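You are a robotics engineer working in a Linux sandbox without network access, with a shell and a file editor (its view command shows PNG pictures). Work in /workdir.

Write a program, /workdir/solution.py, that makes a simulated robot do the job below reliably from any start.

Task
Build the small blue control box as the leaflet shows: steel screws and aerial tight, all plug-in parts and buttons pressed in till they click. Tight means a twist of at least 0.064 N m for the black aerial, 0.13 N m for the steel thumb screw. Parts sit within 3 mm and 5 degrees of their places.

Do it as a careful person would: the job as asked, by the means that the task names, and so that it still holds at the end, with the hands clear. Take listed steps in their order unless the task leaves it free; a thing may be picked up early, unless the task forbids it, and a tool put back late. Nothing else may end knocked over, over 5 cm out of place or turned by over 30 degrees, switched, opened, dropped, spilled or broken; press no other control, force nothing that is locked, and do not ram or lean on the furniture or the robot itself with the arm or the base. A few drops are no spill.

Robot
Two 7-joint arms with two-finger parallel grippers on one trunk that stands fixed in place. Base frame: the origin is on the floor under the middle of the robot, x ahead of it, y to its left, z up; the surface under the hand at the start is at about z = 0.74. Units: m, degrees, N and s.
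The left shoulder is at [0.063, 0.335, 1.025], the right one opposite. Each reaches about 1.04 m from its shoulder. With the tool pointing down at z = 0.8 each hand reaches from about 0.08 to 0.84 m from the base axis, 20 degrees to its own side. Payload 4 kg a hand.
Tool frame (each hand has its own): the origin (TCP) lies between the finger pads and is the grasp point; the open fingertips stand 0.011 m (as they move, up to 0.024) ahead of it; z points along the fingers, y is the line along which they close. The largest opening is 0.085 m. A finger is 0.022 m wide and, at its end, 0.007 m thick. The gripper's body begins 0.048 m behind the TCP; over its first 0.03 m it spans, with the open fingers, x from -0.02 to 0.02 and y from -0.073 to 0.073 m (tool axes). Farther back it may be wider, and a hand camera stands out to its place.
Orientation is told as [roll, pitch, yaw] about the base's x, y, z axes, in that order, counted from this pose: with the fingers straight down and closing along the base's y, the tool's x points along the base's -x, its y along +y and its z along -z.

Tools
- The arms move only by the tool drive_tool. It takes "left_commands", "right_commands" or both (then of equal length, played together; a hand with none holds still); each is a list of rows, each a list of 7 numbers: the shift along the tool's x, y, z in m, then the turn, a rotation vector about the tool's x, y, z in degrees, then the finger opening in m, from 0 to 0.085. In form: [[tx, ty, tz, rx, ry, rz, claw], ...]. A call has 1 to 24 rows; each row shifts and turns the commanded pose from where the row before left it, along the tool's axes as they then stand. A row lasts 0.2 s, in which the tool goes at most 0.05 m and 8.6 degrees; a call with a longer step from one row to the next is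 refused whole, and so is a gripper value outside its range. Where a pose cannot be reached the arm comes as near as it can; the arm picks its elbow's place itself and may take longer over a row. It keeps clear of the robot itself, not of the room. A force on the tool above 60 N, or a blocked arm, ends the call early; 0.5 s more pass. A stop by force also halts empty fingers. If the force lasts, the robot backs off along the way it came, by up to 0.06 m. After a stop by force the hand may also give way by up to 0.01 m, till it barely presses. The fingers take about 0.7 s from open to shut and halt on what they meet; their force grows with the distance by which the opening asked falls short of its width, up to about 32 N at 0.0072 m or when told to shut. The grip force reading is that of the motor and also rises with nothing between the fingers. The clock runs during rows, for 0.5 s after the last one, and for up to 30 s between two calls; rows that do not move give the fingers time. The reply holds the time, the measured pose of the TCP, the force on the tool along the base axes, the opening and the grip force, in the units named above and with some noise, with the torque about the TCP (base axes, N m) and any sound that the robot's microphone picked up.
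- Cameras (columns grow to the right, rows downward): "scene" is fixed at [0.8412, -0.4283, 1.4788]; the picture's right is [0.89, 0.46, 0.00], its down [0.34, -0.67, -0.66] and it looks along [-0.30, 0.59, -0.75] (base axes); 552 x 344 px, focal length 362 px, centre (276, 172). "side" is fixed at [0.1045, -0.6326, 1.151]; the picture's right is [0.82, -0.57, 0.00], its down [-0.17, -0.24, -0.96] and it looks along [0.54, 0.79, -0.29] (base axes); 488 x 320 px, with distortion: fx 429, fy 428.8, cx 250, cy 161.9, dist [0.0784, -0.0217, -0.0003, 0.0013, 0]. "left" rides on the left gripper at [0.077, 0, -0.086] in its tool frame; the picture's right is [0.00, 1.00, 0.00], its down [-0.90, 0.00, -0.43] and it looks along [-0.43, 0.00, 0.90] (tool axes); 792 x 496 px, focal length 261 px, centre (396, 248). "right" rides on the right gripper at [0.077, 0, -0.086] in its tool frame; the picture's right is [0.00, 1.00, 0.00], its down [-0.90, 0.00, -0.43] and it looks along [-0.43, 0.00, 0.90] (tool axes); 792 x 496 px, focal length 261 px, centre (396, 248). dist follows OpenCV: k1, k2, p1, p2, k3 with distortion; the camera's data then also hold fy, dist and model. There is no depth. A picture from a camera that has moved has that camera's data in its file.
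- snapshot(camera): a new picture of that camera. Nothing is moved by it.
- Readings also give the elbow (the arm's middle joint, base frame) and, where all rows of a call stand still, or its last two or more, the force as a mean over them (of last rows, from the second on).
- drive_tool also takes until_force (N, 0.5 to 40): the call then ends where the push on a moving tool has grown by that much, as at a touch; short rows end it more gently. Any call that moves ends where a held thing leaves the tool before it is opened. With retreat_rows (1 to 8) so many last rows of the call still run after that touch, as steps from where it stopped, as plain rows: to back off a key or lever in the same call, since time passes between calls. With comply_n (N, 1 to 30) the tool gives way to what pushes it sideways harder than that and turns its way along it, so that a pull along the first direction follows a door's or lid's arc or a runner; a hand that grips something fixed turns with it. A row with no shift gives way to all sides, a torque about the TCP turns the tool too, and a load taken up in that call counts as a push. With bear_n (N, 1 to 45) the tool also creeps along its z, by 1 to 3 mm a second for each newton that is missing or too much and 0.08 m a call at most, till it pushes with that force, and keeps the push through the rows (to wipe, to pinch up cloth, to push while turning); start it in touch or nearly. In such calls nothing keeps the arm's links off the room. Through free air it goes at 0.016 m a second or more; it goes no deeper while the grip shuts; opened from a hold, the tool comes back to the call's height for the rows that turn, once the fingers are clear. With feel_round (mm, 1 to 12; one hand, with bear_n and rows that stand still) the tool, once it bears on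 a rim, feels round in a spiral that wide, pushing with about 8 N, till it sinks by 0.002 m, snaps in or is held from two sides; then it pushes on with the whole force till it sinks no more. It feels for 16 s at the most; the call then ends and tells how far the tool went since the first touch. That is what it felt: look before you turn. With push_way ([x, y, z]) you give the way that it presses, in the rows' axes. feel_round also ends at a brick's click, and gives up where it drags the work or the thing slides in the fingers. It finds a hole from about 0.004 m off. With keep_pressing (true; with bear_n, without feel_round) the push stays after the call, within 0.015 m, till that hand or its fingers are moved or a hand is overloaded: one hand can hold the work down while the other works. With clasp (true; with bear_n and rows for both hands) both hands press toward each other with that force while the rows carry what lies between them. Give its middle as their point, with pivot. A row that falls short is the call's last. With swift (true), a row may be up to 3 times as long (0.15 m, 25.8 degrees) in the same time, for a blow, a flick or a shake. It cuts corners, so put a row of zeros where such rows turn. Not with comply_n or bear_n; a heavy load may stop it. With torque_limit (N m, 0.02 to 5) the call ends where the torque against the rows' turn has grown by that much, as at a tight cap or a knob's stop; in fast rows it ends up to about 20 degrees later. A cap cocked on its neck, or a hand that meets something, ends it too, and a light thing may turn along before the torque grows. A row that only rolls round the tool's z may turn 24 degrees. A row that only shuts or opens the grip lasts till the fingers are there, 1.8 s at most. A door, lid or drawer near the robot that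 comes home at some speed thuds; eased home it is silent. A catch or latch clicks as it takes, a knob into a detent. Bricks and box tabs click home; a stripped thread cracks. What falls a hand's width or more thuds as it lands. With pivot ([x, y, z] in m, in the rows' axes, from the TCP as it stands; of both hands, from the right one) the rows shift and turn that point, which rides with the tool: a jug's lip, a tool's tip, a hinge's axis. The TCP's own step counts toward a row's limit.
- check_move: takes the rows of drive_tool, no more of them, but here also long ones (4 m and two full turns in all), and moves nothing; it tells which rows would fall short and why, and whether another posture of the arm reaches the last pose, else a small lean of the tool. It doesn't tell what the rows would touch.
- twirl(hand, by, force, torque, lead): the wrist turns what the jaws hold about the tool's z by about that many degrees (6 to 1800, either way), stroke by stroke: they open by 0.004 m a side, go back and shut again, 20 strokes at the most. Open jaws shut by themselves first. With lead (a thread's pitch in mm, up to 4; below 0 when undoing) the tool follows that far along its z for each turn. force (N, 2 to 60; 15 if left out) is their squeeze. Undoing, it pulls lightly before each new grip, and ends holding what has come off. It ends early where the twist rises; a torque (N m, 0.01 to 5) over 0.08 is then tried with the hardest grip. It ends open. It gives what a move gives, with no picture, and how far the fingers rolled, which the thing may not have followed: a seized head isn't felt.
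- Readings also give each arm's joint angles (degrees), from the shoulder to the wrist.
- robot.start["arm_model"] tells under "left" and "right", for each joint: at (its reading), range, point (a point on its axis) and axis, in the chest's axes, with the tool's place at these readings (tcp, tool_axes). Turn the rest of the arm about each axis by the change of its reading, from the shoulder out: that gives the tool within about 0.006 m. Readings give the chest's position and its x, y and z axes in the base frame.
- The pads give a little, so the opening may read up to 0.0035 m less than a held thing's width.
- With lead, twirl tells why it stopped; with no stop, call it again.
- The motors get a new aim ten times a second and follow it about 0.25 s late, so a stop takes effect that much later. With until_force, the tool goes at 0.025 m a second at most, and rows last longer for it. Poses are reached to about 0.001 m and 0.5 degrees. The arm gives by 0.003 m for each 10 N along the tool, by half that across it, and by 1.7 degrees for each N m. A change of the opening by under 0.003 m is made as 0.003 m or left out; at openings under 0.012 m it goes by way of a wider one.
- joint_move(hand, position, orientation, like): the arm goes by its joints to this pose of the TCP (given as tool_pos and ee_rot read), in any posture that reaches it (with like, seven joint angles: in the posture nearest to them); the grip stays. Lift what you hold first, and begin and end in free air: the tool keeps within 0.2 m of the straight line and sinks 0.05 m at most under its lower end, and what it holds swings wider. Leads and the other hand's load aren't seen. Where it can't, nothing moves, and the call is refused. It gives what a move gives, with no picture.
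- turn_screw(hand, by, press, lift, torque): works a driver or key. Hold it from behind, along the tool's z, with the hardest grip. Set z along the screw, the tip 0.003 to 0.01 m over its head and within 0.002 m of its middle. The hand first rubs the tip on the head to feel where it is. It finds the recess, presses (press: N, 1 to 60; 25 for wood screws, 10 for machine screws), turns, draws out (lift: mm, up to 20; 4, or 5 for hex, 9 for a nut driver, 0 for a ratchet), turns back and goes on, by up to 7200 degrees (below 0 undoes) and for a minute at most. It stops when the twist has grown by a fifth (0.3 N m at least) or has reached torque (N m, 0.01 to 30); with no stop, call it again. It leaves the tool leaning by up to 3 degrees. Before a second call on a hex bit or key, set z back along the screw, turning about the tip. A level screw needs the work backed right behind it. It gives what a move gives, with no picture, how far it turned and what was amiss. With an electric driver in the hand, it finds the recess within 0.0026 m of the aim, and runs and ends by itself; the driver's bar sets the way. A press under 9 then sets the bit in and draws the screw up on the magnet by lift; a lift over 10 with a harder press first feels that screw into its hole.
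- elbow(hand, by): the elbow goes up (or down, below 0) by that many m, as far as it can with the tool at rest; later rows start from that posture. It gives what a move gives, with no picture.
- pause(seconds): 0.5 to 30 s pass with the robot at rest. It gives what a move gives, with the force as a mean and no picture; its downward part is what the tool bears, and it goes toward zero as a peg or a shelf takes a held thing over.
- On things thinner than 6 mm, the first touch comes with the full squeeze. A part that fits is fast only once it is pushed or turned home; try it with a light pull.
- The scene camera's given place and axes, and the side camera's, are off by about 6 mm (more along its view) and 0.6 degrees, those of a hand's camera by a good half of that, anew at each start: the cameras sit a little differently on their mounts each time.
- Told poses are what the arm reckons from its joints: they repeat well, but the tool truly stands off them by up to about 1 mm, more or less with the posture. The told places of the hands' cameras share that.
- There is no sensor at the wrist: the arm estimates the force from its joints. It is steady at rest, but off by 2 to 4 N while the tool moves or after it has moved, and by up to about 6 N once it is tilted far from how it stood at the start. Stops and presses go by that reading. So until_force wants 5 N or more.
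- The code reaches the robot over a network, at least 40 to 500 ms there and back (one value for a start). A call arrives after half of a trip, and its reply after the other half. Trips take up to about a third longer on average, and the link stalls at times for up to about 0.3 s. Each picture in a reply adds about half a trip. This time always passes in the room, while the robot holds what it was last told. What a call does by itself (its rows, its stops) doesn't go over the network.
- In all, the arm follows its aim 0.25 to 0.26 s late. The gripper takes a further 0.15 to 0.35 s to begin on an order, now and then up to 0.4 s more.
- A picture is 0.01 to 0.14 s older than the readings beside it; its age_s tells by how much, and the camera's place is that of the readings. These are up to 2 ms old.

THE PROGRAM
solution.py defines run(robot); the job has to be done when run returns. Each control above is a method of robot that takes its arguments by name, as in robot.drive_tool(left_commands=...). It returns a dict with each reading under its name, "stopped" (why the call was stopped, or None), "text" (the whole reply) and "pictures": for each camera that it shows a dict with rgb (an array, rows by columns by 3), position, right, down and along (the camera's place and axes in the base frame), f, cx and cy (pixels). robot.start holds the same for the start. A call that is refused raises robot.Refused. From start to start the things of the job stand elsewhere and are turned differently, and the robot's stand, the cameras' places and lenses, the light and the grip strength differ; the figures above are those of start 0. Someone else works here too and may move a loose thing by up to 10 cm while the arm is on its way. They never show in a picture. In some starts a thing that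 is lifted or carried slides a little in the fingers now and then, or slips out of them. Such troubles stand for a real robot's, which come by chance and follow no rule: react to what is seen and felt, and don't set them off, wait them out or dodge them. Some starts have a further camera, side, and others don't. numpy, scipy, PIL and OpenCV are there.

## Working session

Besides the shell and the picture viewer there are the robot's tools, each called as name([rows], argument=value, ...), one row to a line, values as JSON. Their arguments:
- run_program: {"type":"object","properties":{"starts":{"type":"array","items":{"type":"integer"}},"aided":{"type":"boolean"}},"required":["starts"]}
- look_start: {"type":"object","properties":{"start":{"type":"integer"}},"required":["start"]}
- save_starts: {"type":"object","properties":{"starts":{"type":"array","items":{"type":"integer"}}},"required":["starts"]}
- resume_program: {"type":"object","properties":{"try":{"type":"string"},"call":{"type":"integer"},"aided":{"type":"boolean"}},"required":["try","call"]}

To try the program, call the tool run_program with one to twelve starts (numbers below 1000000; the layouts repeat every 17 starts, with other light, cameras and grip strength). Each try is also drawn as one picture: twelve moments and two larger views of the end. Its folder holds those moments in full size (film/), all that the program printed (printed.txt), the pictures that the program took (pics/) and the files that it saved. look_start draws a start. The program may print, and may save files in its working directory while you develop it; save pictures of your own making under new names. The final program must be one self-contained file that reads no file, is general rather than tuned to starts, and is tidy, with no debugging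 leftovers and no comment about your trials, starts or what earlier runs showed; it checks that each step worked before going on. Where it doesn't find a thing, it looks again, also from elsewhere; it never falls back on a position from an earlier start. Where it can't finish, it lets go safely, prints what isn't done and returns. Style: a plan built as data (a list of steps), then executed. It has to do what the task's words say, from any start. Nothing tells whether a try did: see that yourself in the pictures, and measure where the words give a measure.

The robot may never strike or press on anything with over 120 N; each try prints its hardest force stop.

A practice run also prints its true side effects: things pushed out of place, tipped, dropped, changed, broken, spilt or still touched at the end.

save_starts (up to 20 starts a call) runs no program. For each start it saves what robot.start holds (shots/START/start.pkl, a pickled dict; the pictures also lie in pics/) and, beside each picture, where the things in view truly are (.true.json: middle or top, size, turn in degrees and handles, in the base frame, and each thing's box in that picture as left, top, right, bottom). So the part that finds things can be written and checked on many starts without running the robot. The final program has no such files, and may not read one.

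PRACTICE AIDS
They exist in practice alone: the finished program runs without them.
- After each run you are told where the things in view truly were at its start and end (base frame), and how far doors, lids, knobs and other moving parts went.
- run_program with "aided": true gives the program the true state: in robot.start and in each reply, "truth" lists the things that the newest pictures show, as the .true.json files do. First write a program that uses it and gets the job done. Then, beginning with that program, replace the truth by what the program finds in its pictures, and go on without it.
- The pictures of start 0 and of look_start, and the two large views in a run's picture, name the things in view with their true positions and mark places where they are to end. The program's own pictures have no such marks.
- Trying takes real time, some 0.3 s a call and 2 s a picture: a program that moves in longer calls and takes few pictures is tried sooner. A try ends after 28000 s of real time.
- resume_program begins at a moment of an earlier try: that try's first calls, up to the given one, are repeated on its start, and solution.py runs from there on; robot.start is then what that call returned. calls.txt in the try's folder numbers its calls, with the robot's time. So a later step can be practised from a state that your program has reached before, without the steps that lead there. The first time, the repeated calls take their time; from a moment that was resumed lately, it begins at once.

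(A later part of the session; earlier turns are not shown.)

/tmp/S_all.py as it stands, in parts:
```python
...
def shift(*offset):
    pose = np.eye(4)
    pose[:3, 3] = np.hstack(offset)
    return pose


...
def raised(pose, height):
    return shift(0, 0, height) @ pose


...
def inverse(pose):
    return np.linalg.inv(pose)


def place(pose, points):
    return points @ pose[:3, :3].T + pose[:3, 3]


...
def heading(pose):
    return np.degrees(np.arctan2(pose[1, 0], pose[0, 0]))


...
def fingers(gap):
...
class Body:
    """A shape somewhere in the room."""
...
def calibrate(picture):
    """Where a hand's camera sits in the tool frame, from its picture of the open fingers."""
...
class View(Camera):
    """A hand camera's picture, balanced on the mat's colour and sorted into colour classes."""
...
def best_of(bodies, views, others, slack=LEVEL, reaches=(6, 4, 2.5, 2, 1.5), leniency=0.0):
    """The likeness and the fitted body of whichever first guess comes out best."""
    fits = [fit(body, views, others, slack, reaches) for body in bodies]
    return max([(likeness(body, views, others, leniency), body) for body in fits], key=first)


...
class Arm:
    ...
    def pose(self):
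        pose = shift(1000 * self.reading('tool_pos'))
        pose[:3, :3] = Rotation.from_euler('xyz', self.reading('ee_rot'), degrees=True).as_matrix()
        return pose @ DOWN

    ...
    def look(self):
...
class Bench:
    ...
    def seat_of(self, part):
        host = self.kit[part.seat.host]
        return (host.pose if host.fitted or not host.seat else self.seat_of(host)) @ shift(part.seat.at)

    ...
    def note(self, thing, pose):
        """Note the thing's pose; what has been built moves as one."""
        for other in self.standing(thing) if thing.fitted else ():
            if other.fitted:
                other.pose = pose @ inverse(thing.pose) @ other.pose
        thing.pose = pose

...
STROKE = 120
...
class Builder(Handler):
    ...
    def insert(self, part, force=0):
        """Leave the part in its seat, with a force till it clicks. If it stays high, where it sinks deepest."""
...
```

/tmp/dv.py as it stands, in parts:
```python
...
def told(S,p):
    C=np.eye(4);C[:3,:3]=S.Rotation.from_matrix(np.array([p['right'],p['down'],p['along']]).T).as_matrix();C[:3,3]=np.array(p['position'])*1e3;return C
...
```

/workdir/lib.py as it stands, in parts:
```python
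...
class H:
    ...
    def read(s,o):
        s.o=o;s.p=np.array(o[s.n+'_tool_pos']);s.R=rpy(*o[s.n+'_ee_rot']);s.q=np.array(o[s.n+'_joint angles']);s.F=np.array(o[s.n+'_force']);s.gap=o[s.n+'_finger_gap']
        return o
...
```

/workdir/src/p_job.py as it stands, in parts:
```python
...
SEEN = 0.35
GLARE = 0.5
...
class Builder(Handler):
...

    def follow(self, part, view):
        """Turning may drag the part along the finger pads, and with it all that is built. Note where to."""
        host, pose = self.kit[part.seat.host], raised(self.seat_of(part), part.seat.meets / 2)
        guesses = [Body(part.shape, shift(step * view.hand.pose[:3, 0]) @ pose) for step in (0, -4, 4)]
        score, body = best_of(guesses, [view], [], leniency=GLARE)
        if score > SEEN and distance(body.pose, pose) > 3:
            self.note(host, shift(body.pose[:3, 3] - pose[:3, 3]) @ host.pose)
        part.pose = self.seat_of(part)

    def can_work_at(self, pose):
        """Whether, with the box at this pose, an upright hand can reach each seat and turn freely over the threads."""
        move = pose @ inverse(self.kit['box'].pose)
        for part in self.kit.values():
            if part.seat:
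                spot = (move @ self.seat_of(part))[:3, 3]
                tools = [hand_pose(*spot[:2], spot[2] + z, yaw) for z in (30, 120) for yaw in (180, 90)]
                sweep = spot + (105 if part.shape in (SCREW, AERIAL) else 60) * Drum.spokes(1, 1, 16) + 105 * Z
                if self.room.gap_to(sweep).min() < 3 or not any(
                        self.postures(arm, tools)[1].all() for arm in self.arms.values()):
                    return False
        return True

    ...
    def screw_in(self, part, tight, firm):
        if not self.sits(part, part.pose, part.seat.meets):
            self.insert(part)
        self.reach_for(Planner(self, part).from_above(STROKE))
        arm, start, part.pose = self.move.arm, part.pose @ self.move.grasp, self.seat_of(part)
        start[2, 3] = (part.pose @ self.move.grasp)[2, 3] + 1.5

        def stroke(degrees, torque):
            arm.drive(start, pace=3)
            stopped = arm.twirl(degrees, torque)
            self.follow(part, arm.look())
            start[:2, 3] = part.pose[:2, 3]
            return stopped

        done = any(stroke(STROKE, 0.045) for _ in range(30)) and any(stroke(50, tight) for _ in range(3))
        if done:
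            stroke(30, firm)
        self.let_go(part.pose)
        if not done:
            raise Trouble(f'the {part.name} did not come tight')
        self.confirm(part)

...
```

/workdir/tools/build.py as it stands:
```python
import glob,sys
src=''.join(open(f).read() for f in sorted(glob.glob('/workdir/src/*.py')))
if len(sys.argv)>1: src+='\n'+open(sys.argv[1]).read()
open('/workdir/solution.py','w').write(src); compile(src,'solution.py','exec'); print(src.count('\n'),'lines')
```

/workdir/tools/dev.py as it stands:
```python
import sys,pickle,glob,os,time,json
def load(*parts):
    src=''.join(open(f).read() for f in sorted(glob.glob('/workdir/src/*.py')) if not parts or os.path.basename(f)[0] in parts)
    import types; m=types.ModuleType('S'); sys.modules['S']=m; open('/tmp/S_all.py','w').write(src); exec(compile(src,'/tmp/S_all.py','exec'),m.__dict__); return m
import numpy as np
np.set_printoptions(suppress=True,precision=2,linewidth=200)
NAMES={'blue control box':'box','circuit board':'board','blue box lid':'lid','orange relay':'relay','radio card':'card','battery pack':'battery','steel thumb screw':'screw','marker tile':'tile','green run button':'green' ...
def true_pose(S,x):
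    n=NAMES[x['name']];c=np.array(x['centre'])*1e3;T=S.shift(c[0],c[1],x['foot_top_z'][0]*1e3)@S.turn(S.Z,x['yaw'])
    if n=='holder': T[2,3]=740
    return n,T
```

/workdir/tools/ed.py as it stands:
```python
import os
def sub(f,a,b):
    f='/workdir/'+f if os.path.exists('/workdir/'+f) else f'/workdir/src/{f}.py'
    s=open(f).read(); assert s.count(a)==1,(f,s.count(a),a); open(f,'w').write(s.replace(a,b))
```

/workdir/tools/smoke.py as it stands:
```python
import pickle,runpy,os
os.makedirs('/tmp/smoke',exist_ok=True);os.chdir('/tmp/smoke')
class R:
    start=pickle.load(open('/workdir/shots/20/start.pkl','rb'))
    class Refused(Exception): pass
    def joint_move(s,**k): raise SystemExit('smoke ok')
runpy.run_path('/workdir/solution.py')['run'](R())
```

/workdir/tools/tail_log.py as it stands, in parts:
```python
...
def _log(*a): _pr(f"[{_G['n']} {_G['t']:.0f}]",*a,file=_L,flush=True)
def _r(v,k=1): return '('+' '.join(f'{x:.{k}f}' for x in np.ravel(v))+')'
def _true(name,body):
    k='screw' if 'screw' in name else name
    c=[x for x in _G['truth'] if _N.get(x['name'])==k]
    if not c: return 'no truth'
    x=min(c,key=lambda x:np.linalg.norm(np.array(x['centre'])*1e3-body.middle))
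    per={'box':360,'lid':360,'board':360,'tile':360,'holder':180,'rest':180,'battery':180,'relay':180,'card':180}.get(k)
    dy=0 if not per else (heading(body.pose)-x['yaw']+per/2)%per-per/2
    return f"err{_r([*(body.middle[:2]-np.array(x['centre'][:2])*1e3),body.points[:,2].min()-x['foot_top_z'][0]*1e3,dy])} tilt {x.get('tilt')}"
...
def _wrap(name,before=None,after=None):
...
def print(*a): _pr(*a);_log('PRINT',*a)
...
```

run_program(starts=[34,36,38,40,42,43,46,47], aided=true)

```text
start 34: the program ran to its end; ended at 1636 s after 672 calls; force stops 0; side effects: none; picture: runs/037_start34/film.png
truly, at the start (base frame, m): blue control box middle [0.6, 0.059, 0.762], turned -88.0 degrees; circuit board middle [0.435, 0.255, 0.75], turned 138.0 degrees; blue box lid middle [0.622, -0.136, 0.756], turned -91.0 degrees; orange relay middle [0.408, 0.013, 0.753], turned -117.0 degrees; radio card middle [0.694, 0.285, 0.759], turned -95.0 degrees; battery pack middle [0.455, 0.112, 0.754], turned -77.0 degrees; steel thumb screw middle [0.522, 0.33, 0.752], turned -149.0 degrees; steel thumb screw middle [0.633, 0.369, 0.752], turned 15.0 degrees; marker tile middle [0.737, 0.082, 0.747], turned -90.0 degrees; green run button middle [0.515, -0.066, 0.747], turned -106.0 degrees; white home button middle [0.695, -0.023, 0.747], turned -151.0 degrees; black grip button middle [0.459, 0.172, 0.747], turned -23.0 degrees; red stop mushroom middle [0.495, 0.015, 0.754], turned -73.0 degrees; black aerial middle [0.729, 0.199, 0.791], turned -95.0 degrees; board rest middle [0.53, 0.225, 0.746], turned -90.0 degrees; small parts holder middle [0.712, 0.256, 0.751], turned -95.0 degrees
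truly, at the end (base frame, m): blue control box middle [0.594, 0.056, 0.762], turned -94.0 degrees; circuit board middle [0.589, 0.04, 0.762], turned -94.0 degrees; blue box lid middle [0.594, 0.056, 0.794], turned -94.0 degrees; orange relay middle [0.579, 0.016, 0.77], turned -94.0 degrees; battery pack middle [0.604, 0.108, 0.76], turned -94.0 degrees; steel thumb screw middle [0.555, 0.128, 0.79], turned 150.0 degrees; steel thumb screw middle [0.633, -0.016, 0.79], turned -6.0 degrees; marker tile middle [0.607, 0.018, 0.796], turned -94.0 degrees; green run button middle [0.569, 0.09, 0.8], turned -96.0 degrees; white home button middle [0.565, 0.046, 0.8], turned -140.0 degrees; black grip button middle [0.562, 0.002, 0.8], turned -43.0 degrees; red stop mushroom middle [0.612, 0.059, 0.816], turned -63.0 degrees; black aerial middle [0.634, 0.113, 0.829], turned -93.0 degrees; marker plate middle [0.495, -0.502, 0.774], turned -90.0 degrees; gripper motor middle [0.525, -0.42, 0.764], turned -82.0 degrees; brass pinion middle [0.525, -0.345, 0.75], turned -90.0 degrees
first screw: the first screw did not come tight

start 36: the program ran to its end; ended at 1735 s after 623 calls; force stops 0; side effects: none; picture: runs/037_start36/film.png
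truly, at the start (base frame, m): blue control box middle [0.674, 0.165, 0.762], turned -94.0 degrees; circuit board middle [0.513, 0.162, 0.75], turned -65.0 degrees; blue box lid middle [0.711, -0.026, 0.756], turned -80.0 degrees; orange relay middle [0.523, 0.263, 0.753], turned -112.0 degrees; radio card middle [0.733, 0.379, 0.759], turned -101.0 degrees; battery pack middle [0.794, 0.165, 0.754], turned -26.0 degrees; steel thumb screw middle [0.582, 0.471, 0.752], turned -127.0 degrees; steel thumb screw middle [0.554, 0.388, 0.752], turned -83.0 degrees; marker tile middle [0.609, -0.123, 0.747], turned -133.0 degrees; green run button middle [0.555, -0.013, 0.747], turned 30.0 degrees; white home button middle [0.786, 0.221, 0.747], turned 98.0 degrees; black grip button middle [0.767, -0.165, 0.747], turned -34.0 degrees; red stop mushroom middle [0.475, -0.127, 0.754], turned -11.0 degrees; black aerial middle [0.759, 0.29, 0.791], turned -101.0 degrees; board rest middle [0.58, 0.325, 0.746], turned -90.0 degrees; small parts holder middle [0.748, 0.348, 0.751], turned -101.0 degrees
truly, at the end (base frame, m): blue control box middle [0.676, 0.17, 0.762], turned -97.0 degrees; circuit board middle [0.67, 0.155, 0.762], turned -97.0 degrees; blue box lid middle [0.675, 0.17, 0.794], turned -97.0 degrees; orange relay middle [0.659, 0.131, 0.77], turned -97.0 degrees; battery pack middle [0.688, 0.221, 0.76], turned -97.0 degrees; steel thumb screw middle [0.71, 0.096, 0.79], turned -151.0 degrees; steel thumb screw middle [0.641, 0.244, 0.79], turned -129.0 degrees; marker tile middle [0.686, 0.131, 0.796], turned -98.0 degrees; green run button middle [0.652, 0.205, 0.8], turned 52.0 degrees; white home button middle [0.646, 0.161, 0.8], turned 91.0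 degrees; black grip button middle [0.64, 0.118, 0.8], turned -11.0 degrees; red stop mushroom middle [0.694, 0.171, 0.816], turned 25.0 degrees; black aerial middle [0.719, 0.225, 0.829], turned -108.0 degrees; marker plate middle [0.545, -0.402, 0.774], turned -90.0 degrees; marker plate holder middle [0.545, -0.402, 0.747], turned -90.0 degrees; gripper motor middle [0.575, -0.32, 0.764], turned -82.0 degrees

start 38: the program ran to its end; ended at 1509 s after 634 calls; force stops 0; side effects: none; picture: runs/037_start38/film.png
truly, at the start (base frame, m): blue control box middle [0.738, 0.147, 0.762], turned 89.0 degrees; circuit board middle [0.521, 0.254, 0.75], turned -39.0 degrees; blue box lid middle [0.775, -0.075, 0.756], turned -73.0 degrees; orange relay middle [0.611, 0.121, 0.753], turned 127.0 degrees; radio card middle [0.773, 0.414, 0.759], turned -101.0 degrees; battery pack middle [0.656, 0.442, 0.754], turned -31.0 degrees; steel thumb screw middle [0.569, 0.117, 0.752], turned 55.0 degrees; steel thumb screw middle [0.742, 0.263, 0.752], turned 126.0 degrees; marker tile middle [0.583, 0.007, 0.747], turned -153.0 degrees; green run button middle [0.506, -0.087, 0.747], turned -177.0 degrees; white home button middle [0.614, 0.234, 0.747], turned -23.0 degrees; black grip button middle [0.556, 0.064, 0.747], turned -158.0 degrees; red stop mushroom middle [0.616, -0.179, 0.754], turned -118.0 degrees; black aerial middle [0.798, 0.324, 0.791], turned -101.0 degrees; board rest middle [0.63, 0.325, 0.746], turned -90.0 degrees; brass pinion middle [0.625, -0.245, 0.75], turned -90.0 degrees
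truly, at the end (base frame, m): blue control box middle [0.475, 0.122, 0.762], turned 58.0 degrees; circuit board middle [0.487, 0.134, 0.762], turned 58.0 degrees; blue box lid middle [0.475, 0.122, 0.794], turned 58.0 degrees; orange relay middle [0.507, 0.151, 0.77], turned 58.0 degrees; radio card middle [0.464, 0.144, 0.769], turned -122.0 degrees; battery pack middle [0.442, 0.081, 0.76], turned -121.0 degrees; steel thumb screw middle [0.474, 0.204, 0.79], turned -13.0 degrees; steel thumb screw middle [0.476, 0.04, 0.79], turned 82.0 degrees; marker tile middle [0.481, 0.162, 0.796], turned 58.0 degrees; green run button middle [0.482, 0.081, 0.8], turned -164.0 degrees; white home button middle [0.505, 0.118, 0.8], turned -40.0 degrees; black grip button middle [0.528, 0.155, 0.8], turned -144.0 degrees; red stop mushroom middle [0.458, 0.129, 0.816], turned -90.0 degrees; black aerial middle [0.413, 0.09, 0.829], turned -132.0 degrees; marker plate middle [0.595, -0.402, 0.774], turned -90.0 degrees; marker plate holder middle [0.595, -0.402, 0.747], turned -90.0 degrees

start 40: the program ran to its end; ended at 1679 s after 659 calls; force stops 0; side effects: none; picture: runs/037_start40/film.png
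truly, at the start (base frame, m): blue control box middle [0.402, 0.055, 0.762], turned -92.0 degrees; circuit board middle [0.465, 0.357, 0.75], turned -91.0 degrees; blue box lid middle [0.598, -0.229, 0.756], turned 1.0 degrees; orange relay middle [0.546, -0.044, 0.753], turned -79.0 degrees; radio card middle [0.673, 0.293, 0.759], turned -93.0 degrees; battery pack middle [0.591, 0.065, 0.754], turned -23.0 degrees; steel thumb screw middle [0.512, 0.155, 0.752], turned -95.0 degrees; steel thumb screw middle [0.462, 0.257, 0.752], turned 145.0 degrees; marker tile middle [0.601, 0.24, 0.747], turned 176.0 degrees; green run button middle [0.38, -0.197, 0.747], turned -139.0 degrees; white home button middle [0.441, -0.105, 0.747], turned 42.0 degrees; black grip button middle [0.575, -0.139, 0.747], turned 157.0 degrees; red stop mushroom middle [0.708, -0.039, 0.754], turned 158.0 degrees; black aerial middle [0.71, 0.208, 0.791], turned -93.0 degrees; brass pinion middle [0.525, -0.345, 0.75], turned -90.0 degrees; toothed jaw middle [0.601, -0.357, 0.773], turned -85.0 degrees
truly, at the end (base frame, m): blue control box middle [0.396, 0.053, 0.762], turned -99.0 degrees; circuit board middle [0.39, 0.038, 0.762], turned -99.0 degrees; blue box lid middle [0.396, 0.053, 0.794], turned -99.0 degrees; orange relay middle [0.378, 0.014, 0.77], turned -98.0 degrees; radio card middle [0.415, 0.038, 0.769], turned -99.0 degrees; battery pack middle [0.41, 0.103, 0.76], turned -99.0 degrees; steel thumb screw middle [0.429, -0.022, 0.79], turned -148.0 degrees; steel thumb screw middle [0.363, 0.127, 0.79], turned 91.0 degrees; marker tile middle [0.406, 0.014, 0.796], turned -99.0 degrees; green run button middle [0.373, 0.089, 0.8], turned -118.0 degrees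; white home button middle [0.367, 0.045, 0.8], turned 63.0 degrees; black grip button middle [0.36, 0.002, 0.8], turned -166.0 degrees; red stop mushroom middle [0.414, 0.054, 0.816], turned 165.0 degrees; black aerial middle [0.441, 0.107, 0.829], turned -116.0 degrees; marker plate middle [0.495, -0.502, 0.774], turned -90.0 degrees; gripper motor middle [0.525, -0.42, 0.764], turned -82.0 degrees
board: the fingers did not close on the board

start 42: the program ran to its end; ended at 1810 s after 779 calls; force stops 0; side effects: none; picture: runs/037_start42/film.png
truly, at the start (base frame, m): blue control box middle [0.661, 0.059, 0.762], turned 91.0 degrees; circuit board middle [0.484, 0.293, 0.759], turned 28.0 degrees; blue box lid middle [0.692, -0.139, 0.756], turned -93.0 degrees; orange relay middle [0.582, 0.355, 0.753], turned 21.0 degrees; radio card middle [0.677, 0.301, 0.759], turned -93.0 degrees; battery pack middle [0.381, 0.248, 0.754], turned -43.0 degrees; steel thumb screw middle [0.51, 0.153, 0.752], turned 104.0 degrees; steel thumb screw middle [0.541, 0.045, 0.752], turned -10.0 degrees; marker tile middle [0.554, -0.115, 0.747], turned -119.0 degrees; green run button middle [0.549, -0.205, 0.747], turned 131.0 degrees; white home button middle [0.524, -0.041, 0.747], turned 3.0 degrees; black grip button middle [0.382, 0.001, 0.747], turned -179.0 degrees; red stop mushroom middle [0.434, -0.082, 0.754], turned -118.0 degrees; black aerial middle [0.715, 0.216, 0.791], turned -93.0 degrees; board rest middle [0.51, 0.245, 0.746], turned -100.0 degrees; small parts holder middle [0.695, 0.272, 0.751], turned -93.0 degrees
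truly, at the end (base frame, m): blue control box middle [0.648, 0.051, 0.762], turned 73.0 degrees; circuit board middle [0.657, 0.065, 0.762], turned 73.0 degrees; blue box lid middle [0.648, 0.052, 0.794], turned 73.0 degrees; orange relay middle [0.671, 0.087, 0.77], turned 73.0 degrees; radio card middle [0.631, 0.069, 0.769], turned -106.0 degrees; battery pack middle [0.627, 0.003, 0.76], turned -107.0 degrees; steel thumb screw middle [0.625, 0.13, 0.79], turned 60.0 degrees; steel thumb screw middle [0.67, -0.028, 0.79], turned -58.0 degrees; marker tile middle [0.643, 0.092, 0.796], turned 74.0 degrees; green run button middle [0.665, 0.013, 0.8], turned 144.0 degrees; white home button middle [0.678, 0.055, 0.8], turned 16.0 degrees; black grip button middle [0.691, 0.097, 0.8], turned -151.0 degrees; red stop mushroom middle [0.629, 0.053, 0.816], turned -105.0 degrees; black aerial middle [0.596, 0.005, 0.829], turned -103.0 degrees; gripper motor middle [0.525, -0.42, 0.764], turned -82.0 degrees; brass pinion middle [0.525, -0.345, 0.75], turned -90.0 degrees
lid: the lid slipped out of the fingers
second screw: the lid is not where it was

start 43: the program ran to its end; ended at 1422 s after 606 calls; force stops 0; side effects: none; picture: runs/037_start43/film.png
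truly, at the start (base frame, m): blue control box middle [0.567, 0.075, 0.762], turned -174.0 degrees; circuit board middle [0.729, 0.008, 0.75], turned 14.0 degrees; blue box lid middle [0.675, -0.161, 0.756], turned -101.0 degrees; orange relay middle [0.464, 0.181, 0.753], turned -16.0 degrees; radio card middle [0.692, 0.244, 0.759], turned -87.0 degrees; battery pack middle [0.607, 0.341, 0.754], turned 3.0 degrees; steel thumb screw middle [0.683, 0.097, 0.752], turned 27.0 degrees; steel thumb screw middle [0.641, 0.192, 0.752], turned -90.0 degrees; marker tile middle [0.417, 0.053, 0.747], turned 134.0 degrees; green run button middle [0.731, 0.108, 0.747], turned -128.0 degrees; white home button middle [0.488, -0.096, 0.747], turned -161.0 degrees; black grip button middle [0.506, -0.168, 0.747], turned 37.0 degrees; red stop mushroom middle [0.562, -0.149, 0.754], turned -5.0 degrees; black aerial middle [0.739, 0.163, 0.791], turned -87.0 degrees; brass pinion middle [0.525, -0.345, 0.75], turned -90.0 degrees; board rest middle [0.53, 0.225, 0.746], turned -90.0 degrees
truly, at the end (base frame, m): blue control box middle [0.568, 0.075, 0.762], turned -176.0 degrees; circuit board middle [0.552, 0.079, 0.762], turned -176.0 degrees; blue box lid middle [0.568, 0.075, 0.794], turned -176.0 degrees; orange relay middle [0.526, 0.085, 0.77], turned 4.0 degrees; radio card middle [0.557, 0.054, 0.769], turned -176.0 degrees; battery pack middle [0.62, 0.072, 0.76], turned 3.0 degrees; steel thumb screw middle [0.502, 0.027, 0.79], turned 14.0 degrees; steel thumb screw middle [0.634, 0.123, 0.79], turned -116.0 degrees; marker tile middle [0.532, 0.057, 0.796], turned -176.0 degrees; green run button middle [0.598, 0.105, 0.8], turned -125.0 degrees;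 white home button middle [0.554, 0.103, 0.8], turned -142.0 degrees; black grip button middle [0.51, 0.1, 0.8], turned 71.0 degrees; red stop mushroom middle [0.573, 0.058, 0.816], turned 14.0 degrees; black aerial middle [0.63, 0.043, 0.829], turned -93.0 degrees; brass pinion middle [0.525, -0.345, 0.75], turned -90.0 degrees; board rest middle [0.53, 0.225, 0.746], turned -90.0 degrees

start 46: the program ran to its end; ended at 1501 s after 631 calls; force stops 0; side effects: none; picture: runs/037_start46/film.png
truly, at the start (base frame, m): blue control box middle [0.636, 0.088, 0.762], turned 168.0 degrees; circuit board middle [0.546, 0.349, 0.761], turned 82.0 degrees; blue box lid middle [0.711, -0.064, 0.756], turned 173.0 degrees; orange relay middle [0.433, 0.379, 0.753], turned -124.0 degrees; radio card middle [0.756, 0.293, 0.759], turned -97.0 degrees; battery pack middle [0.692, 0.351, 0.754], turned 11.0 degrees; steel thumb screw middle [0.745, 0.481, 0.752], turned 65.0 degrees; steel thumb screw middle [0.633, 0.428, 0.752], turned 149.0 degrees; marker tile middle [0.529, -0.066, 0.747], turned 151.0 degrees; green run button middle [0.5, 0.01, 0.747], turned 114.0 degrees; white home button middle [0.719, -0.166, 0.747], turned 99.0 degrees; black grip button middle [0.571, -0.114, 0.747], turned 74.0 degrees; red stop mushroom middle [0.585, 0.203, 0.754], turned -172.0 degrees; black aerial middle [0.788, 0.205, 0.791], turned -97.0 degrees; board rest middle [0.585, 0.332, 0.746], turned -91.0 degrees; brass pinion middle [0.575, -0.245, 0.75], turned -90.0 degrees
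truly, at the end (base frame, m): blue control box middle [0.633, 0.093, 0.762], turned 158.0 degrees; circuit board middle [0.62, 0.103, 0.762], turned 158.0 degrees; blue box lid middle [0.633, 0.093, 0.794], turned 158.0 degrees; orange relay middle [0.6, 0.12, 0.77], turned 158.0 degrees; radio card middle [0.614, 0.078, 0.769], turned 158.0 degrees; battery pack middle [0.679, 0.068, 0.76], turned -22.0 degrees; steel thumb screw middle [0.553, 0.078, 0.79], turned -33.0 degrees; steel thumb screw middle [0.714, 0.108, 0.79], turned 81.0 degrees; marker tile middle [0.593, 0.093, 0.796], turned 158.0 degrees; green run button middle [0.673, 0.107, 0.8], turned 122.0 degrees; white home button middle [0.633, 0.124, 0.8], turned 122.0 degrees; black grip button middle [0.592, 0.14, 0.8], turned 96.0 degrees; red stop mushroom middle [0.63, 0.075, 0.816], turned -179.0 degrees; black aerial middle [0.675, 0.038, 0.829], turned -101.0 degrees; marker plate middle [0.545, -0.402, 0.774], turned -90.0 degrees; marker plate holder middle [0.545, -0.402, 0.747], turned -90.0 degrees

start 47: the program ran to its end; ended at 1782 s after 762 calls; force stops 0; side effects: none; picture: runs/037_start47/film.png
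truly, at the start (base frame, m): blue control box middle [0.635, 0.056, 0.762], turned 172.0 degrees; circuit board middle [0.591, 0.283, 0.758], turned -166.0 degrees; blue box lid middle [0.643, -0.121, 0.756], turned -45.0 degrees; orange relay middle [0.405, 0.178, 0.753], turned -94.0 degrees; radio card middle [0.68, 0.283, 0.759], turned -90.0 degrees; battery pack middle [0.504, 0.088, 0.754], turned 142.0 degrees; steel thumb screw middle [0.757, 0.321, 0.752], turned 162.0 degrees; steel thumb screw middle [0.786, 0.263, 0.752], turned 136.0 degrees; marker tile middle [0.51, -0.114, 0.747], turned 131.0 degrees; green run button middle [0.561, -0.268, 0.747], turned 147.0 degrees; white home button middle [0.465, -0.04, 0.747], turned 127.0 degrees; black grip button middle [0.514, -0.223, 0.747], turned -80.0 degrees; red stop mushroom middle [0.404, 0.079, 0.754], turned -118.0 degrees; black aerial middle [0.722, 0.2, 0.791], turned -90.0 degrees; board rest middle [0.533, 0.286, 0.746], turned -104.0 degrees; brass pinion middle [0.525, -0.345, 0.75], turned -90.0 degrees
truly, at the end (base frame, m): blue control box middle [0.631, 0.058, 0.762], turned 25.0 degrees; circuit board middle [0.647, 0.061, 0.762], turned 25.0 degrees; blue box lid middle [0.631, 0.058, 0.794], turned 25.0 degrees; orange relay middle [0.673, 0.064, 0.77], turned -156.0 degrees; radio card middle [0.633, 0.082, 0.769], turned -154.0 degrees; battery pack middle [0.581, 0.041, 0.76], turned -155.0 degrees; steel thumb screw middle [0.587, -0.011, 0.79], turned 100.0 degrees; steel thumb screw middle [0.675, 0.127, 0.79], turned 121.0 degrees; marker tile middle [0.658, 0.088, 0.796], turned 25.0 degrees; green run button middle [0.613, 0.019, 0.8], turned 173.0 degrees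; white home button middle [0.653, 0.038, 0.8], turned 152.0 degrees; black grip button middle [0.693, 0.056, 0.8], turned -56.0 degrees; red stop mushroom middle [0.62, 0.073, 0.816], turned -109.0 degrees; black aerial middle [0.561, 0.066, 0.829], turned -105.0 degrees; gripper motor middle [0.525, -0.42, 0.764], turned -82.0 degrees; brass pinion middle [0.525, -0.345, 0.75], turned -90.0 degrees
first screw: the first screw did not come tight
second screw: there is nothing between the fingers to turn
```

```bash
cd /workdir; cat > tools/sum.sh <<'E'
#!/bin/bash
for d in /workdir/runs/$1_start*; do echo "== ${d##*start} snaps $(grep -c 'heard.*\(snap\|click\)' $d/log.txt) $(grep -o 'FINAL.*' $d/log.txt) $(grep -o 'END.*' $d/log.txt) pushes $(grep -c 'push home' $d/log.txt) tries $(grep -c ' tried ' $d/log.txt) refused $(grep -c REFUSED $d/log.txt) grip $(grep -o 'force [0-9]*' $d/log.txt | sed -n 2p)"
awk '/STEP/{if(s)print s; s=""; n=0; name=$4$5} /twirl .*120/{n++} /twirl/ && !/ 120,/{match($0,/torque.: [0-9.]*/);t=substr($0,RSTART+9,RLENGTH-9);match($0,/rolled: [0-9]*/);r=substr($0,RSTART+8,RLENGTH-8); s=(s?s:"   "name) " " (n?n"x ":"") t"/"r (/rose/?"!":(/stopped/?"?":"")); n=0} /TROUBLE/&&s{s=s" [T]"} END{if(s)print s}' $d/log.txt | tr '\n' ';'; echo; done
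E
chmod +x tools/sum.sh; tools/sum.sh 037; tools/sum.sh 036
```

```text
== 34 snaps 8 FINAL off: [] END real 1672 cpu 87 pushes 0 tries 13 refused 0 grip force 0
   firstscrew 8x 0.145/50 0.145/50 0.145/50 10x 0.145/11! 0.19/2!;   secondscrew 18x 0.145/12! 0.19/1!;   aerial 9x 0.085/12! 0.11/18!;
== 36 snaps 8 FINAL off: [] END real 1688 cpu 73 pushes 1 tries 15 refused 0 grip force 30
   firstscrew 19x 0.145/2! 0.19/2!;   secondscrew 18x 0.145/11! 0.19/1!;   aerial 9x 0.085/2! 0.11/1!;
== 38 snaps 8 FINAL off: [] END real 1589 cpu 80 pushes 0 tries 15 refused 0 grip force 39
   firstscrew 18x 0.145/11! 0.19/7!;   secondscrew 18x 0.145/12! 0.19/2!;   aerial 9x 0.085/2! 0.11/2!;
== 40 snaps 8 FINAL off: [] END real 1715 cpu 65 pushes 0 tries 13 refused 0 grip force 35
   firstscrew 19x 0.145/11! 0.19/1!;   secondscrew 18x 0.145/11! 0.19/2!;   aerial 9x 0.085/2! 0.11/1!;
== 42 snaps 8 FINAL off: [] END real 1907 cpu 133 pushes 0 tries 15 refused 0 grip force 26
   firstscrew 18x 0.145/12! 0.19/1!;   secondscrew 19x 0.145/27! 0.19/2! [T] 1x 0.145/0! 0.19/1!;   aerial 9x 0.085/12! 0.11/2!;
== 43 snaps 8 FINAL off: [] END real 1489 cpu 52 pushes 0 tries 13 refused 0 grip force 45
   firstscrew 19x 0.145/11! 0.19/2!;   secondscrew 18x 0.145/11! 0.19/2!;   aerial 9x 0.085/2! 0.11/2!;
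== 46 snaps 8 FINAL off: [] END real 1625 cpu 70 pushes 1 tries 15 refused 0 grip force 41
   firstscrew 19x 0.145/11! 0.19/2!;   secondscrew 19x 0.145/12! 0.19/2!;   aerial 9x 0.085/2! 0.11/2!;
== 47 snaps 8 FINAL off: [] END real 1894 cpu 130 pushes 0 tries 13 refused 0 grip force 23
   firstscrew 16x 0.145/50 0.145/50 0.145/50 2x 0.145/11! 0.19/30;   secondscrew 20x 0.145/12! 0.19/17!;   aerial 9x 0.085/2! 0.11/2!;
== 28 snaps 8  END real 1667 cpu 128 pushes 1 tries 15 refused 0 grip force 30
   firstscrew 18x 0.145/28! 0.19/2!;   secondscrew 19x 0.145/2! 0.19/2!;   aerial 9x 0.085/3! 0.11/12!;
== 35 snaps 8  END real 1649 cpu 104 pushes 0 tries 15 refused 0 grip force 24
   firstscrew 20x 0.145/11! 0.19/30;   secondscrew 18x 0.145/11! 0.19/30;   aerial 9x 0.085/11! 0.11/11!;
== 41 snaps 8  END real 1639 cpu 128 pushes 0 tries 13 refused 0 grip force 34
   firstscrew 18x 0.145/12! 0.19/2!;   secondscrew 18x 0.145/12! 0.19/1!;   aerial 9x 0.085/2! 0.11/2!;
== 44 snaps 8  END real 2014 cpu 250 pushes 1 tries 24 refused 0 grip force 32
   firstscrew 18x 0.145/12! 0.19/2!;   secondscrew 18x 0.145/11! 0.19/1!;   aerial 9x 0.085/2! 0.11/2!;
```

```bash
cd /workdir && sed -n "/STEP second/,/STEP tile/p" runs/037_start47/log.txt | grep -v "strokes: 2 / elbow" | cut -c1-190 | head -24; echo; sed -n "/STEP second/,/STEP tile/p" runs/037_start42/log.txt | grep -v "strokes: 2 / elbow" | cut -c1-190 | sed -n '8,24p'
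```

```text
[374 843] STEP second screw
[374 843]  take second screw left w 18 lean 0 at (757 320 752) cost 4.2
[377 849]   measure second screw 0.73 err(-0.6 -1.0 0.0 0.0) tilt 0
[384 859]   gap 17.9 force 23
[389 866]   load (0.0 0.0 0.0) (0.0 0.0 -0.0) gap 17.9 0.51 err(-1.4 0.3 -0.2 0.0) tilt 1
[389 866]   measure lid 0.68 err(-0.6 -0.4 0.0 -0.1) tilt 0
[393 870]   load (0.0 0.0 0.0) (0.0 0.0 -0.0) gap 17.9 0.51 err(-0.7 0.1 0.4 0.0) tilt 1
[393 870]   measure lid 0.63 err(-0.6 -0.3 0.0 -0.1) tilt 0
[395 875]     drive_tool {'until_force': 6} z 823.9 gap 17.9 F (1.3 -0.7 0.2) | stopped in row 15: 
[396 876]     drive_tool {'until_force': 6} z 823.9 gap 17.9 F (1.3 -0.6 0.3) | stopped in row 6: 
[396 876]   tried (0.0 0.0) height 4.9 clicked False
[396 876]   let go, height 0.4
[402 886]   measure second screw 0.61 err(-0.9 -0.8 -0.5 0.0) tilt 0
[459 1104]     twirl {'by': 120, 'torque': 0.045} z 821.3 gap 28.2 F (-0.1 0.5 -0.2) | strokes: 3 / elbow 188
[463 1124]     twirl {'by': 120, 'torque': 0.045} z 819.6 gap 0.0 F (0.7 -0.2 1.7) | fingers rolled: 2.0 / stopped: the grip shut on nothing / elbow 131
[463 1124] PRINT second screw: there is nothing between the fingers to turn
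[504 1171] stock: missing ['second screw']
[504 1171]  hunt second screw
[516 1209]   near (605 -5 791) 0.31 ('(590 -12 792)', 'tilt 0', 'err(0.4 0.4 0.5 0.0) tilt 0')
[520 1238]   measure second screw 0.70 err(-0.7 -0.1 0.5 0.0) tilt 0
[533 1289]     twirl {'by': 120, 'torque': 0.045} z 821.0 gap 26.9 F (0.5 0.7 0.2) | strokes: 3 / elbow 196
[541 1320]     twirl {'by': 120, 'torque': 0.045} z 820.9 gap 26.9 F (2.0 0.0 0.7) | fingers rolled: 2.0 / strokes: 2 / stopped: the twist at the wrist rose to the torque asked for / elbow 1
[545 1334]     twirl {'by': 50, 'torque': 0.145} z 820.4 gap 26.9 F (0.0 0.4 0.6) | fingers rolled: 12.0 / strokes: 2 / stopped: the twist at the wrist rose to the torque asked for / elbow 1
[549 1349]     twirl {'by': 30, 'torque': 0.19} z 820.9 gap 26.9 F (1.4 0.3 0.0) | fingers rolled: 17.0 / strokes: 2 / stopped: the twist at the wrist rose to the torque asked for / elbow 14

[381 826]   measure lid 0.69 err(0.0 0.3 0.0 -0.0) tilt 0
[383 831]     drive_tool {'until_force': 6} z 825.3 gap 17.6 F (-0.8 -1.2 1.5) | stopped in row 14: 
[384 833]     drive_tool {'until_force': 6} z 825.3 gap 17.6 F (-0.7 -1.2 1.7) | stopped in row 6: 
[384 833]   tried (0.0 0.0) height 6.3 clicked False
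[384 833]   let go, height 1.8
[390 844]   measure second screw 0.65 err(-0.1 -1.5 -0.5 0.0) tilt 0
[443 1054]     twirl {'by': 120, 'torque': 0.045} z 820.5 gap 27.5 F (-1.8 -1.8 0.4) | strokes: 3 / elbow -157
[447 1078]     twirl {'by': 120, 'torque': 0.045} z 821.9 gap 27.5 F (-1.4 -0.9 0.7) | strokes: 3 / elbow -164
[467 1162]     twirl {'by': 120, 'torque': 0.045} z 821.6 gap 26.5 F (-1.2 -0.6 -0.7) | fingers rolled: 47.0 / strokes: 2 / stopped: the twist at the wrist rose to the torque asked for / elb
[471 1180]     twirl {'by': 50, 'torque': 0.145} z 821.3 gap 26.8 F (-0.8 -1.2 0.3) | fingers rolled: 27.0 / strokes: 2 / stopped: the twist at the wrist rose to the torque asked for / elbow
[475 1195]     twirl {'by': 30, 'torque': 0.19} z 820.5 gap 28.1 F (-0.3 -2.1 0.0) | fingers rolled: 2.0 / strokes: 2 / stopped: the twist at the wrist rose to the torque asked for / elbow -
[477 1196]   let go, height 1.5
[482 1201] TROUBLE in measure the lid is not where it was score 0.21
[482 1201] PRINT second screw: the lid is not where it was
[522 1251] stock: missing ['second screw']
[522 1251]  hunt second screw
[534 1290]   near (678 -18 791) 0.32 ('(673 -27 792)', 'tilt 0', 'err(0.6 -0.1 1.2 0.0) tilt 0')
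```

```bash
cd /workdir && python3 /tmp/d9.py 037_start47 | cut -c1-1500 & python3 /tmp/d9.py 037_start42 | cut -c1-1100; wait; sed -n "/STEP second/,/STEP tile/p" runs/037_start47/log.txt | grep twirl | sed 's/.*z \([0-9.]*\).*elbow/\1/' | tr '\n' ';'; awk '$1>=440 && $1<=470 && /twirl|drive/' runs/037_start47/calls.txt | tr '\n' ';'
```

```text
037_start42 320:s0.56(-1.0,0.3) 325:s0.53(-0.9,0.2) 329:s0.53(-0.0,0.1) 334:s0.53(0.4,0.6) 338:s0.52(1.0,0.5) 343:s0.54(0.2,1.1) 347:s0.54(0.7,0.4) 351:s0.50(0.7,-0.1) 356:s0.51(1.0,0.2) 360:s0.50(2.1,0.4) 365:s0.47(1.0,-0.0) 369:s0.47(1.8,0.6) 373:s0.46(1.6,-0.2) 378:s0.48(3.0,0.1) 382:s0.45(2.0,0.2) 387:s0.47(3.5,0.2) 391:s0.42(1.8,-0.4) 396:s0.38(0.8,-0.6) 400:s0.49(1.5,-0.2) 404:s0.48(2.4,0.0) 445:s0.67(-1.9,-0.1) 449:s0.75(-2.6,0.1) 453:s0.69(-2.6,0.3) 458:s0.71(-2.7,0.3) 462:s0.72(-3.6,0.5) 466:s0.71(-4.2,0.4) 471:s0.69(-4.1,0.5) 475:s0.67(-4.2,0.2) 479:s0.69(-5.6,0.8) 483:s0.68(-4.6,0.5) 488:s0.67(-7.4,0.5) 492:s0.63(-8.0,1.2) 496:s0.65(-7.6,0.3) 501:s0.50(-7.5,1.5) 505:s0.59(-8.4,0.6) 509:s0.61(-8.9,0.0) 514:s0.61(-6.0,0.3) 518:s0.60(-5.7,0.6) 522:s0.53(-5.2,0.3) 526:s0.43(-7.3,0.1) 531:s0.43(-10.6,0.2) 600:s0.42(1.7,0.6) 604:s0.41(0.2,0.4) 608:s0.43(0.1,0.6) 638:s0.34(-4.3,2.1) 645:s0.34(-11.5,1.7) 783:a0.54(-0.2,0.2) 788:a0.49(0.2,-0.1) 792:a0.53(-0.1,0.1) 796:a0.50(0.7,0.1) 800:a0.56(0.7,0.1) 804:a0.55(1.0,0.1) 808:a0.58(0.6,-0.0) 813:a0.55(0.7,0.0) 817:a0.72(-0.8,-0.0) 82
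037_start47 252:s0.52(-0.8,0.2) 256:s0.52(-0.7,-0.1) 261:s0.53(0.0,0.0) 266:s0.52(-0.1,0.0) 270:s0.51(1.2,0.3) 275:s0.46(2.4,0.2) 279:s0.43(2.3,-0.0) 284:s0.45(2.6,-0.2) 288:s0.49(3.8,-0.5) 293:s0.48(4.0,-0.0) 297:s0.44(4.5,0.0) 302:s0.49(5.8,-0.3) 306:s0.46(6.5,-0.7) 311:s0.51(6.1,-1.7) 316:s0.47(4.6,-0.1) 320:s0.60(12.7,0.6) 324:s0.52(7.7,-1.3) 329:s0.58(1.8,-1.1) 333:s0.53(1.4,-0.4) 402:s0.46(1.2,-0.6) 406:s0.52(-0.1,-0.3) 411:s0.55(1.5,0.3) 415:s0.57(0.8,-0.2) 456:s0.64(-1.8,0.1) 460:s0.67(-1.7,0.0) 465:s0.65(-2.4,-0.0) 469:s0.61(-2.9,-0.0) 473:s0.65(-1.7,0.3) 478:s0.67(-1.2,0.6) 482:s0.65(-1.2,0.1) 486:s0.69(-2.6,0.8) 490:s0.64(-2.1,-0.1) 495:s0.65(-3.0,1.2) 499:s0.63(-5.4,0.0) 503:s0.66(-6.6,0.9) 507:s0.61(-7.6,0.6) 512:s0.66(-3.1,0.1) 580:s0.60(1.0,0.2) 584:s0.61(0.0,-0.1) 588:s0.60(1.0,0.2) 593:s0.57(1.7,0.3) 597:s0.43(0.2,-0.2) 601:s0.46(2.1,-0.3) 605:s0.48(2.1,-0.5) 765:a0.49(-0.5,0.1) 769:a0.49(0.3,-0.1) 773:a0.51(-0.1,0.1) 777:a0.55(-0.0,0.0) 781:a0.54(-0.3,-0.0) 785:a0.57(0.9,-0.0) 790:a0.56(1.0,-0.0) 794:a0.63(0.3,-0.0) 798:a0.68(1.2,0.1) 802:a0.72(-0.5,0.1) 806:a0.70(-0.3,-0.0)
820.4 192;820.2 189;820.4 189;820.1 190;821.3 188;820.9 189;820.7 188;821.1 189;820.6 187;821.5 191;821.7 184;820.0 186;820.7 185;821.3 188;819.6 131;820.4 196;820.3 197;821.0 196;820.6 195;820.9 142;820.4 147;820.9 146;442 1022.2 s drive_tool;443 1031.8 s twirl;446 1037.8 s drive_tool;447 1048.7 s twirl;450 1054.5 s drive_tool;451 1064.7 s twirl;454 1070.7 s drive_tool;455 1080.1 s twirl;458 1086.1 s drive_tool;459 1104.5 s twirl;462 1110.3 s drive_tool;463 1124.3 s twirl;464 1125.7 s drive_tool;465 1126.5 s drive_tool;468 1132.1 s drive_tool;
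```

```bash
cd /workdir && cat > /tmp/d12.py <<'E'
import sys; sys.path.insert(0,'/workdir/tools')
from dv import *
S=load()
run=sys.argv[1];s=int(run.split('start')[1]);a,b_=map(int,sys.argv[2:4])
st=pickle.load(open(f'/workdir/shots/{s}/start.pkl','rb'));cal={h:S.calibrate(st['pictures'][h]) for h in('left','right')}
fs=sorted(glob.glob(f'/workdir/runs/{run}/pics/*.png'),key=lambda f:int(f.split('/')[-1].split('_')[0]))
for f in fs:
    side=f.split('_')[-1][:-4];n=int(f.split('/')[-1].split('_')[0])
    if side not in cal or not a<=n<=b_: continue
    p=json.load(open(f[:-3]+'json'));T=told(S,p)@S.inverse(S.MOUNT)
    p['rgb']=cv2.imread(f)[:,:,::-1].copy()
    v=S.View(p,T@cal[side],S.Body(S.fingers(27),T))
    G=[S.Body(S.SCREW,S.shift((T[:3,3]+k*T[:3,0])[:2],780.2)) for k in range(-12,13,4)]
    sc,b=S.best_of(G,[v],[],S.LEVEL,leniency=.5);o=S.place(S.inverse(T),b.pose[:3,3])
    print(n,'tool',T[:3,3].round(1),'yaw %.0f'%S.heading(T),'tilt',T[:2,2].round(3)*57,'screw',b.pose[:2,3].round(1),'%.2f'%sc,o[:2].round(1))
E
python3 /tmp/d12.py 037_start47 456 515; python3 /tmp/d12.py 037_start42 445 535
```

```text
456 tool [608.7  -7.3 820.4] yaw -90 tilt [ 0.06 -0.11] screw [608.7  -5.6] 0.64 [-1.8  0.1]
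460 tool [608.8  -7.5 820.4] yaw -90 tilt [0.   0.17] screw [608.8  -5.7] 0.67 [-1.7  0. ]
465 tool [608.   -8.  820.5] yaw -90 tilt [-0.23 -0.11] screw [607.9  -5.7] 0.65 [-2.4 -0. ]
469 tool [606.9  -7.6 820.5] yaw -90 tilt [-0.11 -0.46] screw [606.8  -5.1] 0.61 [-2.9 -0. ]
473 tool [605.6  -6.6 821. ] yaw -90 tilt [0.17 0.06] screw [605.4  -4.9] 0.65 [-1.7  0.3]
478 tool [604.7  -5.4 821. ] yaw -90 tilt [-0.06 -0.06] screw [604.1  -4.2] 0.67 [-1.2  0.6]
482 tool [604.2  -5.4 820.8] yaw -90 tilt [ 0.17 -0.  ] screw [604.2  -4.2] 0.65 [-1.2  0.1]
486 tool [603.5  -5.6 821.4] yaw -90 tilt [-0.   -0.29] screw [602.6  -3.3] 0.69 [-2.6  0.8]
490 tool [601.1  -5.8 820.4] yaw -90 tilt [-0.06  0.23] screw [601.2  -3.5] 0.64 [-2.1 -0.1]
495 tool [599.1  -4.8 821.4] yaw -90 tilt [ 0.06 -0.4 ] screw [598.   -2.1] 0.65 [-3.   1.2]
499 tool [597.6 -10.4 821.9] yaw -90 tilt [-0.06  0.17] screw [597.5  -4.9] 0.63 [-5.4  0. ]
503 tool [595.9 -10.6 820.2] yaw -90 tilt [ 0.17 -0.23] screw [595.1  -4.1] 0.66 [-6.6  0.9]
507 tool [594.  -10.  820.7] yaw -90 tilt [-0.34 -0.06] screw [593.2  -2.5] 0.61 [-7.6  0.6]
512 tool [591.1  -7.  821.3] yaw -89 tilt [-0.   -0.11] screw [591.  -4.] 0.66 [-3.1  0.1]
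445 tool [682.1 -18.2 820.5] yaw -31 tilt [-0.06 -0.11] screw [680.5 -17.3] 0.67 [-1.9 -0.1]
449 tool [683.  -18.9 820. ] yaw -31 tilt [-0.06  0.11] screw [680.6 -17.6] 0.75 [-2.6  0.1]
453 tool [680.9 -19.1 820.2] yaw -31 tilt [-0.17 -0.23] screw [678.3 -18.2] 0.69 [-2.6  0.3]
458 tool [678.4 -20.3 820.1] yaw -31 tilt [-0.   -0.17] screw [675.8 -19.3] 0.71 [-2.7  0.3]
462 tool [676.2 -21.5 820.5] yaw -31 tilt [0.17 0.11] screw [673.1 -20. ] 0.72 [-3.6  0.5]
466 tool [675.8 -22.5 821.1] yaw -31 tilt [0.06 0.06] screw [672.1 -20.7] 0.71 [-4.2  0.4]
471 tool [676.2 -23.5 821.8] yaw -31 tilt [-0.    0.29] screw [672.4 -21.7] 0.69 [-4.1  0.5]
475 tool [677.  -24.3 819.2] yaw -31 tilt [-0.06 -0.23] screw [673.2 -22.4] 0.67 [-4.2  0.2]
479 tool [677.1 -25.5 822.1] yaw -31 tilt [ 0.17 -0.  ] screw [672.  -23.3] 0.69 [-5.6  0.8]
483 tool [673.8 -26.5 820.5] yaw -31 tilt [-0.11  0.06] screw [669.5 -24.5] 0.68 [-4.6  0.5]
488 tool [675.6 -28.5 821.5] yaw -31 tilt [ 0.17 -0.06] screw [669.1 -25.1] 0.67 [-7.4  0.5]
492 tool [678.3 -29.2 819.7] yaw -31 tilt [-0.23 -0.06] screw [670.6 -26. ] 0.63 [-8.   1.2]
496 tool [675.8 -29.3 820.1] yaw -30 tilt [0.   0.06] screw [669.1 -25.8] 0.65 [-7.6  0.3]
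501 tool [677.3 -26.3 821.8] yaw -0 tilt [-0.29  0.06] screw [669.6 -27.6] 0.50 [-7.5  1.5]
505 tool [675.2 -29.8 820.9] yaw -31 tilt [ 0.06 -0.17] screw [667.8 -26.1] 0.59 [-8.4  0.6]
509 tool [675.3 -28.8 821.5] yaw -31 tilt [-0.17 -0.11] screw [667.6 -24.3] 0.61 [-8.9  0. ]
514 tool [675.  -28.7 820.8] yaw -31 tilt [0.11 0.11] screw [669.9 -25.9] 0.61 [-6.   0.3]
518 tool [675.8 -27.1 820.8] yaw -31 tilt [0.   0.11] screw [670.6 -24.6] 0.60 [-5.7  0.6]
522 tool [678.4 -22.3 821.4] yaw 36 tilt [-0.51 -0.06] screw [674.1 -25.6] 0.53 [-5.2  0.3]
526 tool [676.8 -19.5 821.1] yaw 72 tilt [-0.11 -0.17] screw [674.5 -26.6] 0.43 [-7.3  0.1]
531 tool [676.5 -17.2 820.5] yaw 72 tilt [-0.11 -0.17] screw [673.3 -27.4] 0.43 [-10.6   0.2]
```

```bash
cd /workdir && cat > /tmp/e5.py <<'E'
import sys; sys.path.insert(0,'tools')
from ed import sub
s=open('src/p_job.py').read()
a=s.index('    def follow(self');b=s.index('    def can_work_at')
s=s[:a]+'''    def follow(self, part, view, proud):
        """Turning drags the part between the fingers, and with it all that is built. Note where to."""
        host, seat, hand = self.kit[part.seat.host], raised(self.seat_of(part), proud), view.hand.pose
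        spots = [(hand[:3, 3] + step * hand[:3, 0] - seat[:3, 3]) * (X + Y) for step in range(-8, 9, 4)]
        score, body = best_of([Body(part.shape, shift(spot) @ seat) for spot in spots], [view], [], leniency=GLARE)
        if score > SEEN:
            self.note(host, shift(body.pose[:3, 3] - seat[:3, 3]) @ host.pose)
        part.pose = self.seat_of(part)

'''+s[b:]
open('src/p_job.py','w').write(s)
sub('p_job','self.follow(part, arm.look())','self.follow(part, arm.look(), 0 if stopped else part.seat.meets / 2)')
sub('p_job','done = any(stroke(STROKE, 0.045) for _ in range(30)) and any(stroke(50, tight) for _ in range(3))','done = any(stroke(STROKE, 0.045) and stroke(50, tight) for _ in range(30))')
E
python3 /tmp/e5.py; cat >> tools/tail_log.py <<'E'
_wrap('follow',None,lambda s,o,p,v,z:_log('  load follow %.2f'%_G['best'][0],_r(p.pose[:2,3]),_r(place(inverse(v.hand.pose),p.pose[:3,3])[:2]),_true(p.name,p)))
E
python3 tools/build.py tools/tail_log.py; python3 tools/smoke.py 2>&1 | tail -1; sed -n "/STEP first/,/STEP second/p" runs/037_start34/log.txt | grep -v "strokes: 2 / elbow" | cut -c1-190 | sed -n '12,18p'; grep -h -B6 "push home" runs/037_start36/log.txt runs/037_start46/log.txt runs/036_start28/log.txt | grep -e bear_n -e tried | cut -c1-120; grep -h -e STEP -e "push home" runs/037_start36/log.txt runs/037_start46/log.txt runs/036_start28/log.txt | grep -B1 push
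```

```text
1950 lines
AttributeError: 'R' object has no attribute 'drive_tool'
[185 333]   let go, height 0.5
[191 348]   measure first screw 0.66 err(0.6 -1.7 -0.5 0.0) tilt 0
[220 467]     twirl {'by': 120, 'torque': 0.045} z 820.7 gap 28.1 F (1.0 1.6 -1.2) | strokes: 3 / elbow -135
[224 486]     twirl {'by': 120, 'torque': 0.045} z 821.0 gap 28.1 F (0.4 0.5 0.0) | fingers rolled: 12.0 / strokes: 2 / stopped: the twist at the wrist rose to the torque asked for / elbow -
[228 496]     twirl {'by': 50, 'torque': 0.145} z 820.9 gap 26.5 F (-0.5 0.1 0.3) | fingers rolled: 50.0 / elbow -157
[232 507]     twirl {'by': 50, 'torque': 0.145} z 821.7 gap 26.5 F (-0.1 1.1 -0.2) | fingers rolled: 50.0 / elbow -159
[236 518]     twirl {'by': 50, 'torque': 0.145} z 821.8 gap 28.1 F (0.5 0.0 -1.3) | fingers rolled: 50.0 / elbow -161
[430 1251]     drive_tool {'bear_n': 18} z 819.2 gap 26.1 F (-6.7 -2.4 18.5) | 
[430 1251]   tried (1.3 0.0) height 0.6 clicked False
[435 1083]     drive_tool {'bear_n': 18} z 819.7 gap 26.0 F (-8.9 2.6 18.1) | 
[435 1083]   tried (1.3 0.0) height 1.1 clicked False
[595 1399]     drive_tool {'bear_n': 18} z 819.3 gap 26.0 F (-10.5 -5.4 17.7) | 
[595 1399]   tried (1.3 0.0) height 0.7 clicked False
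[396 1191] STEP tile
[432 1255]   push home
--
[400 1035] STEP tile
[437 1086]   push home
--
[560 1352] STEP tile
[597 1403]   push home
```

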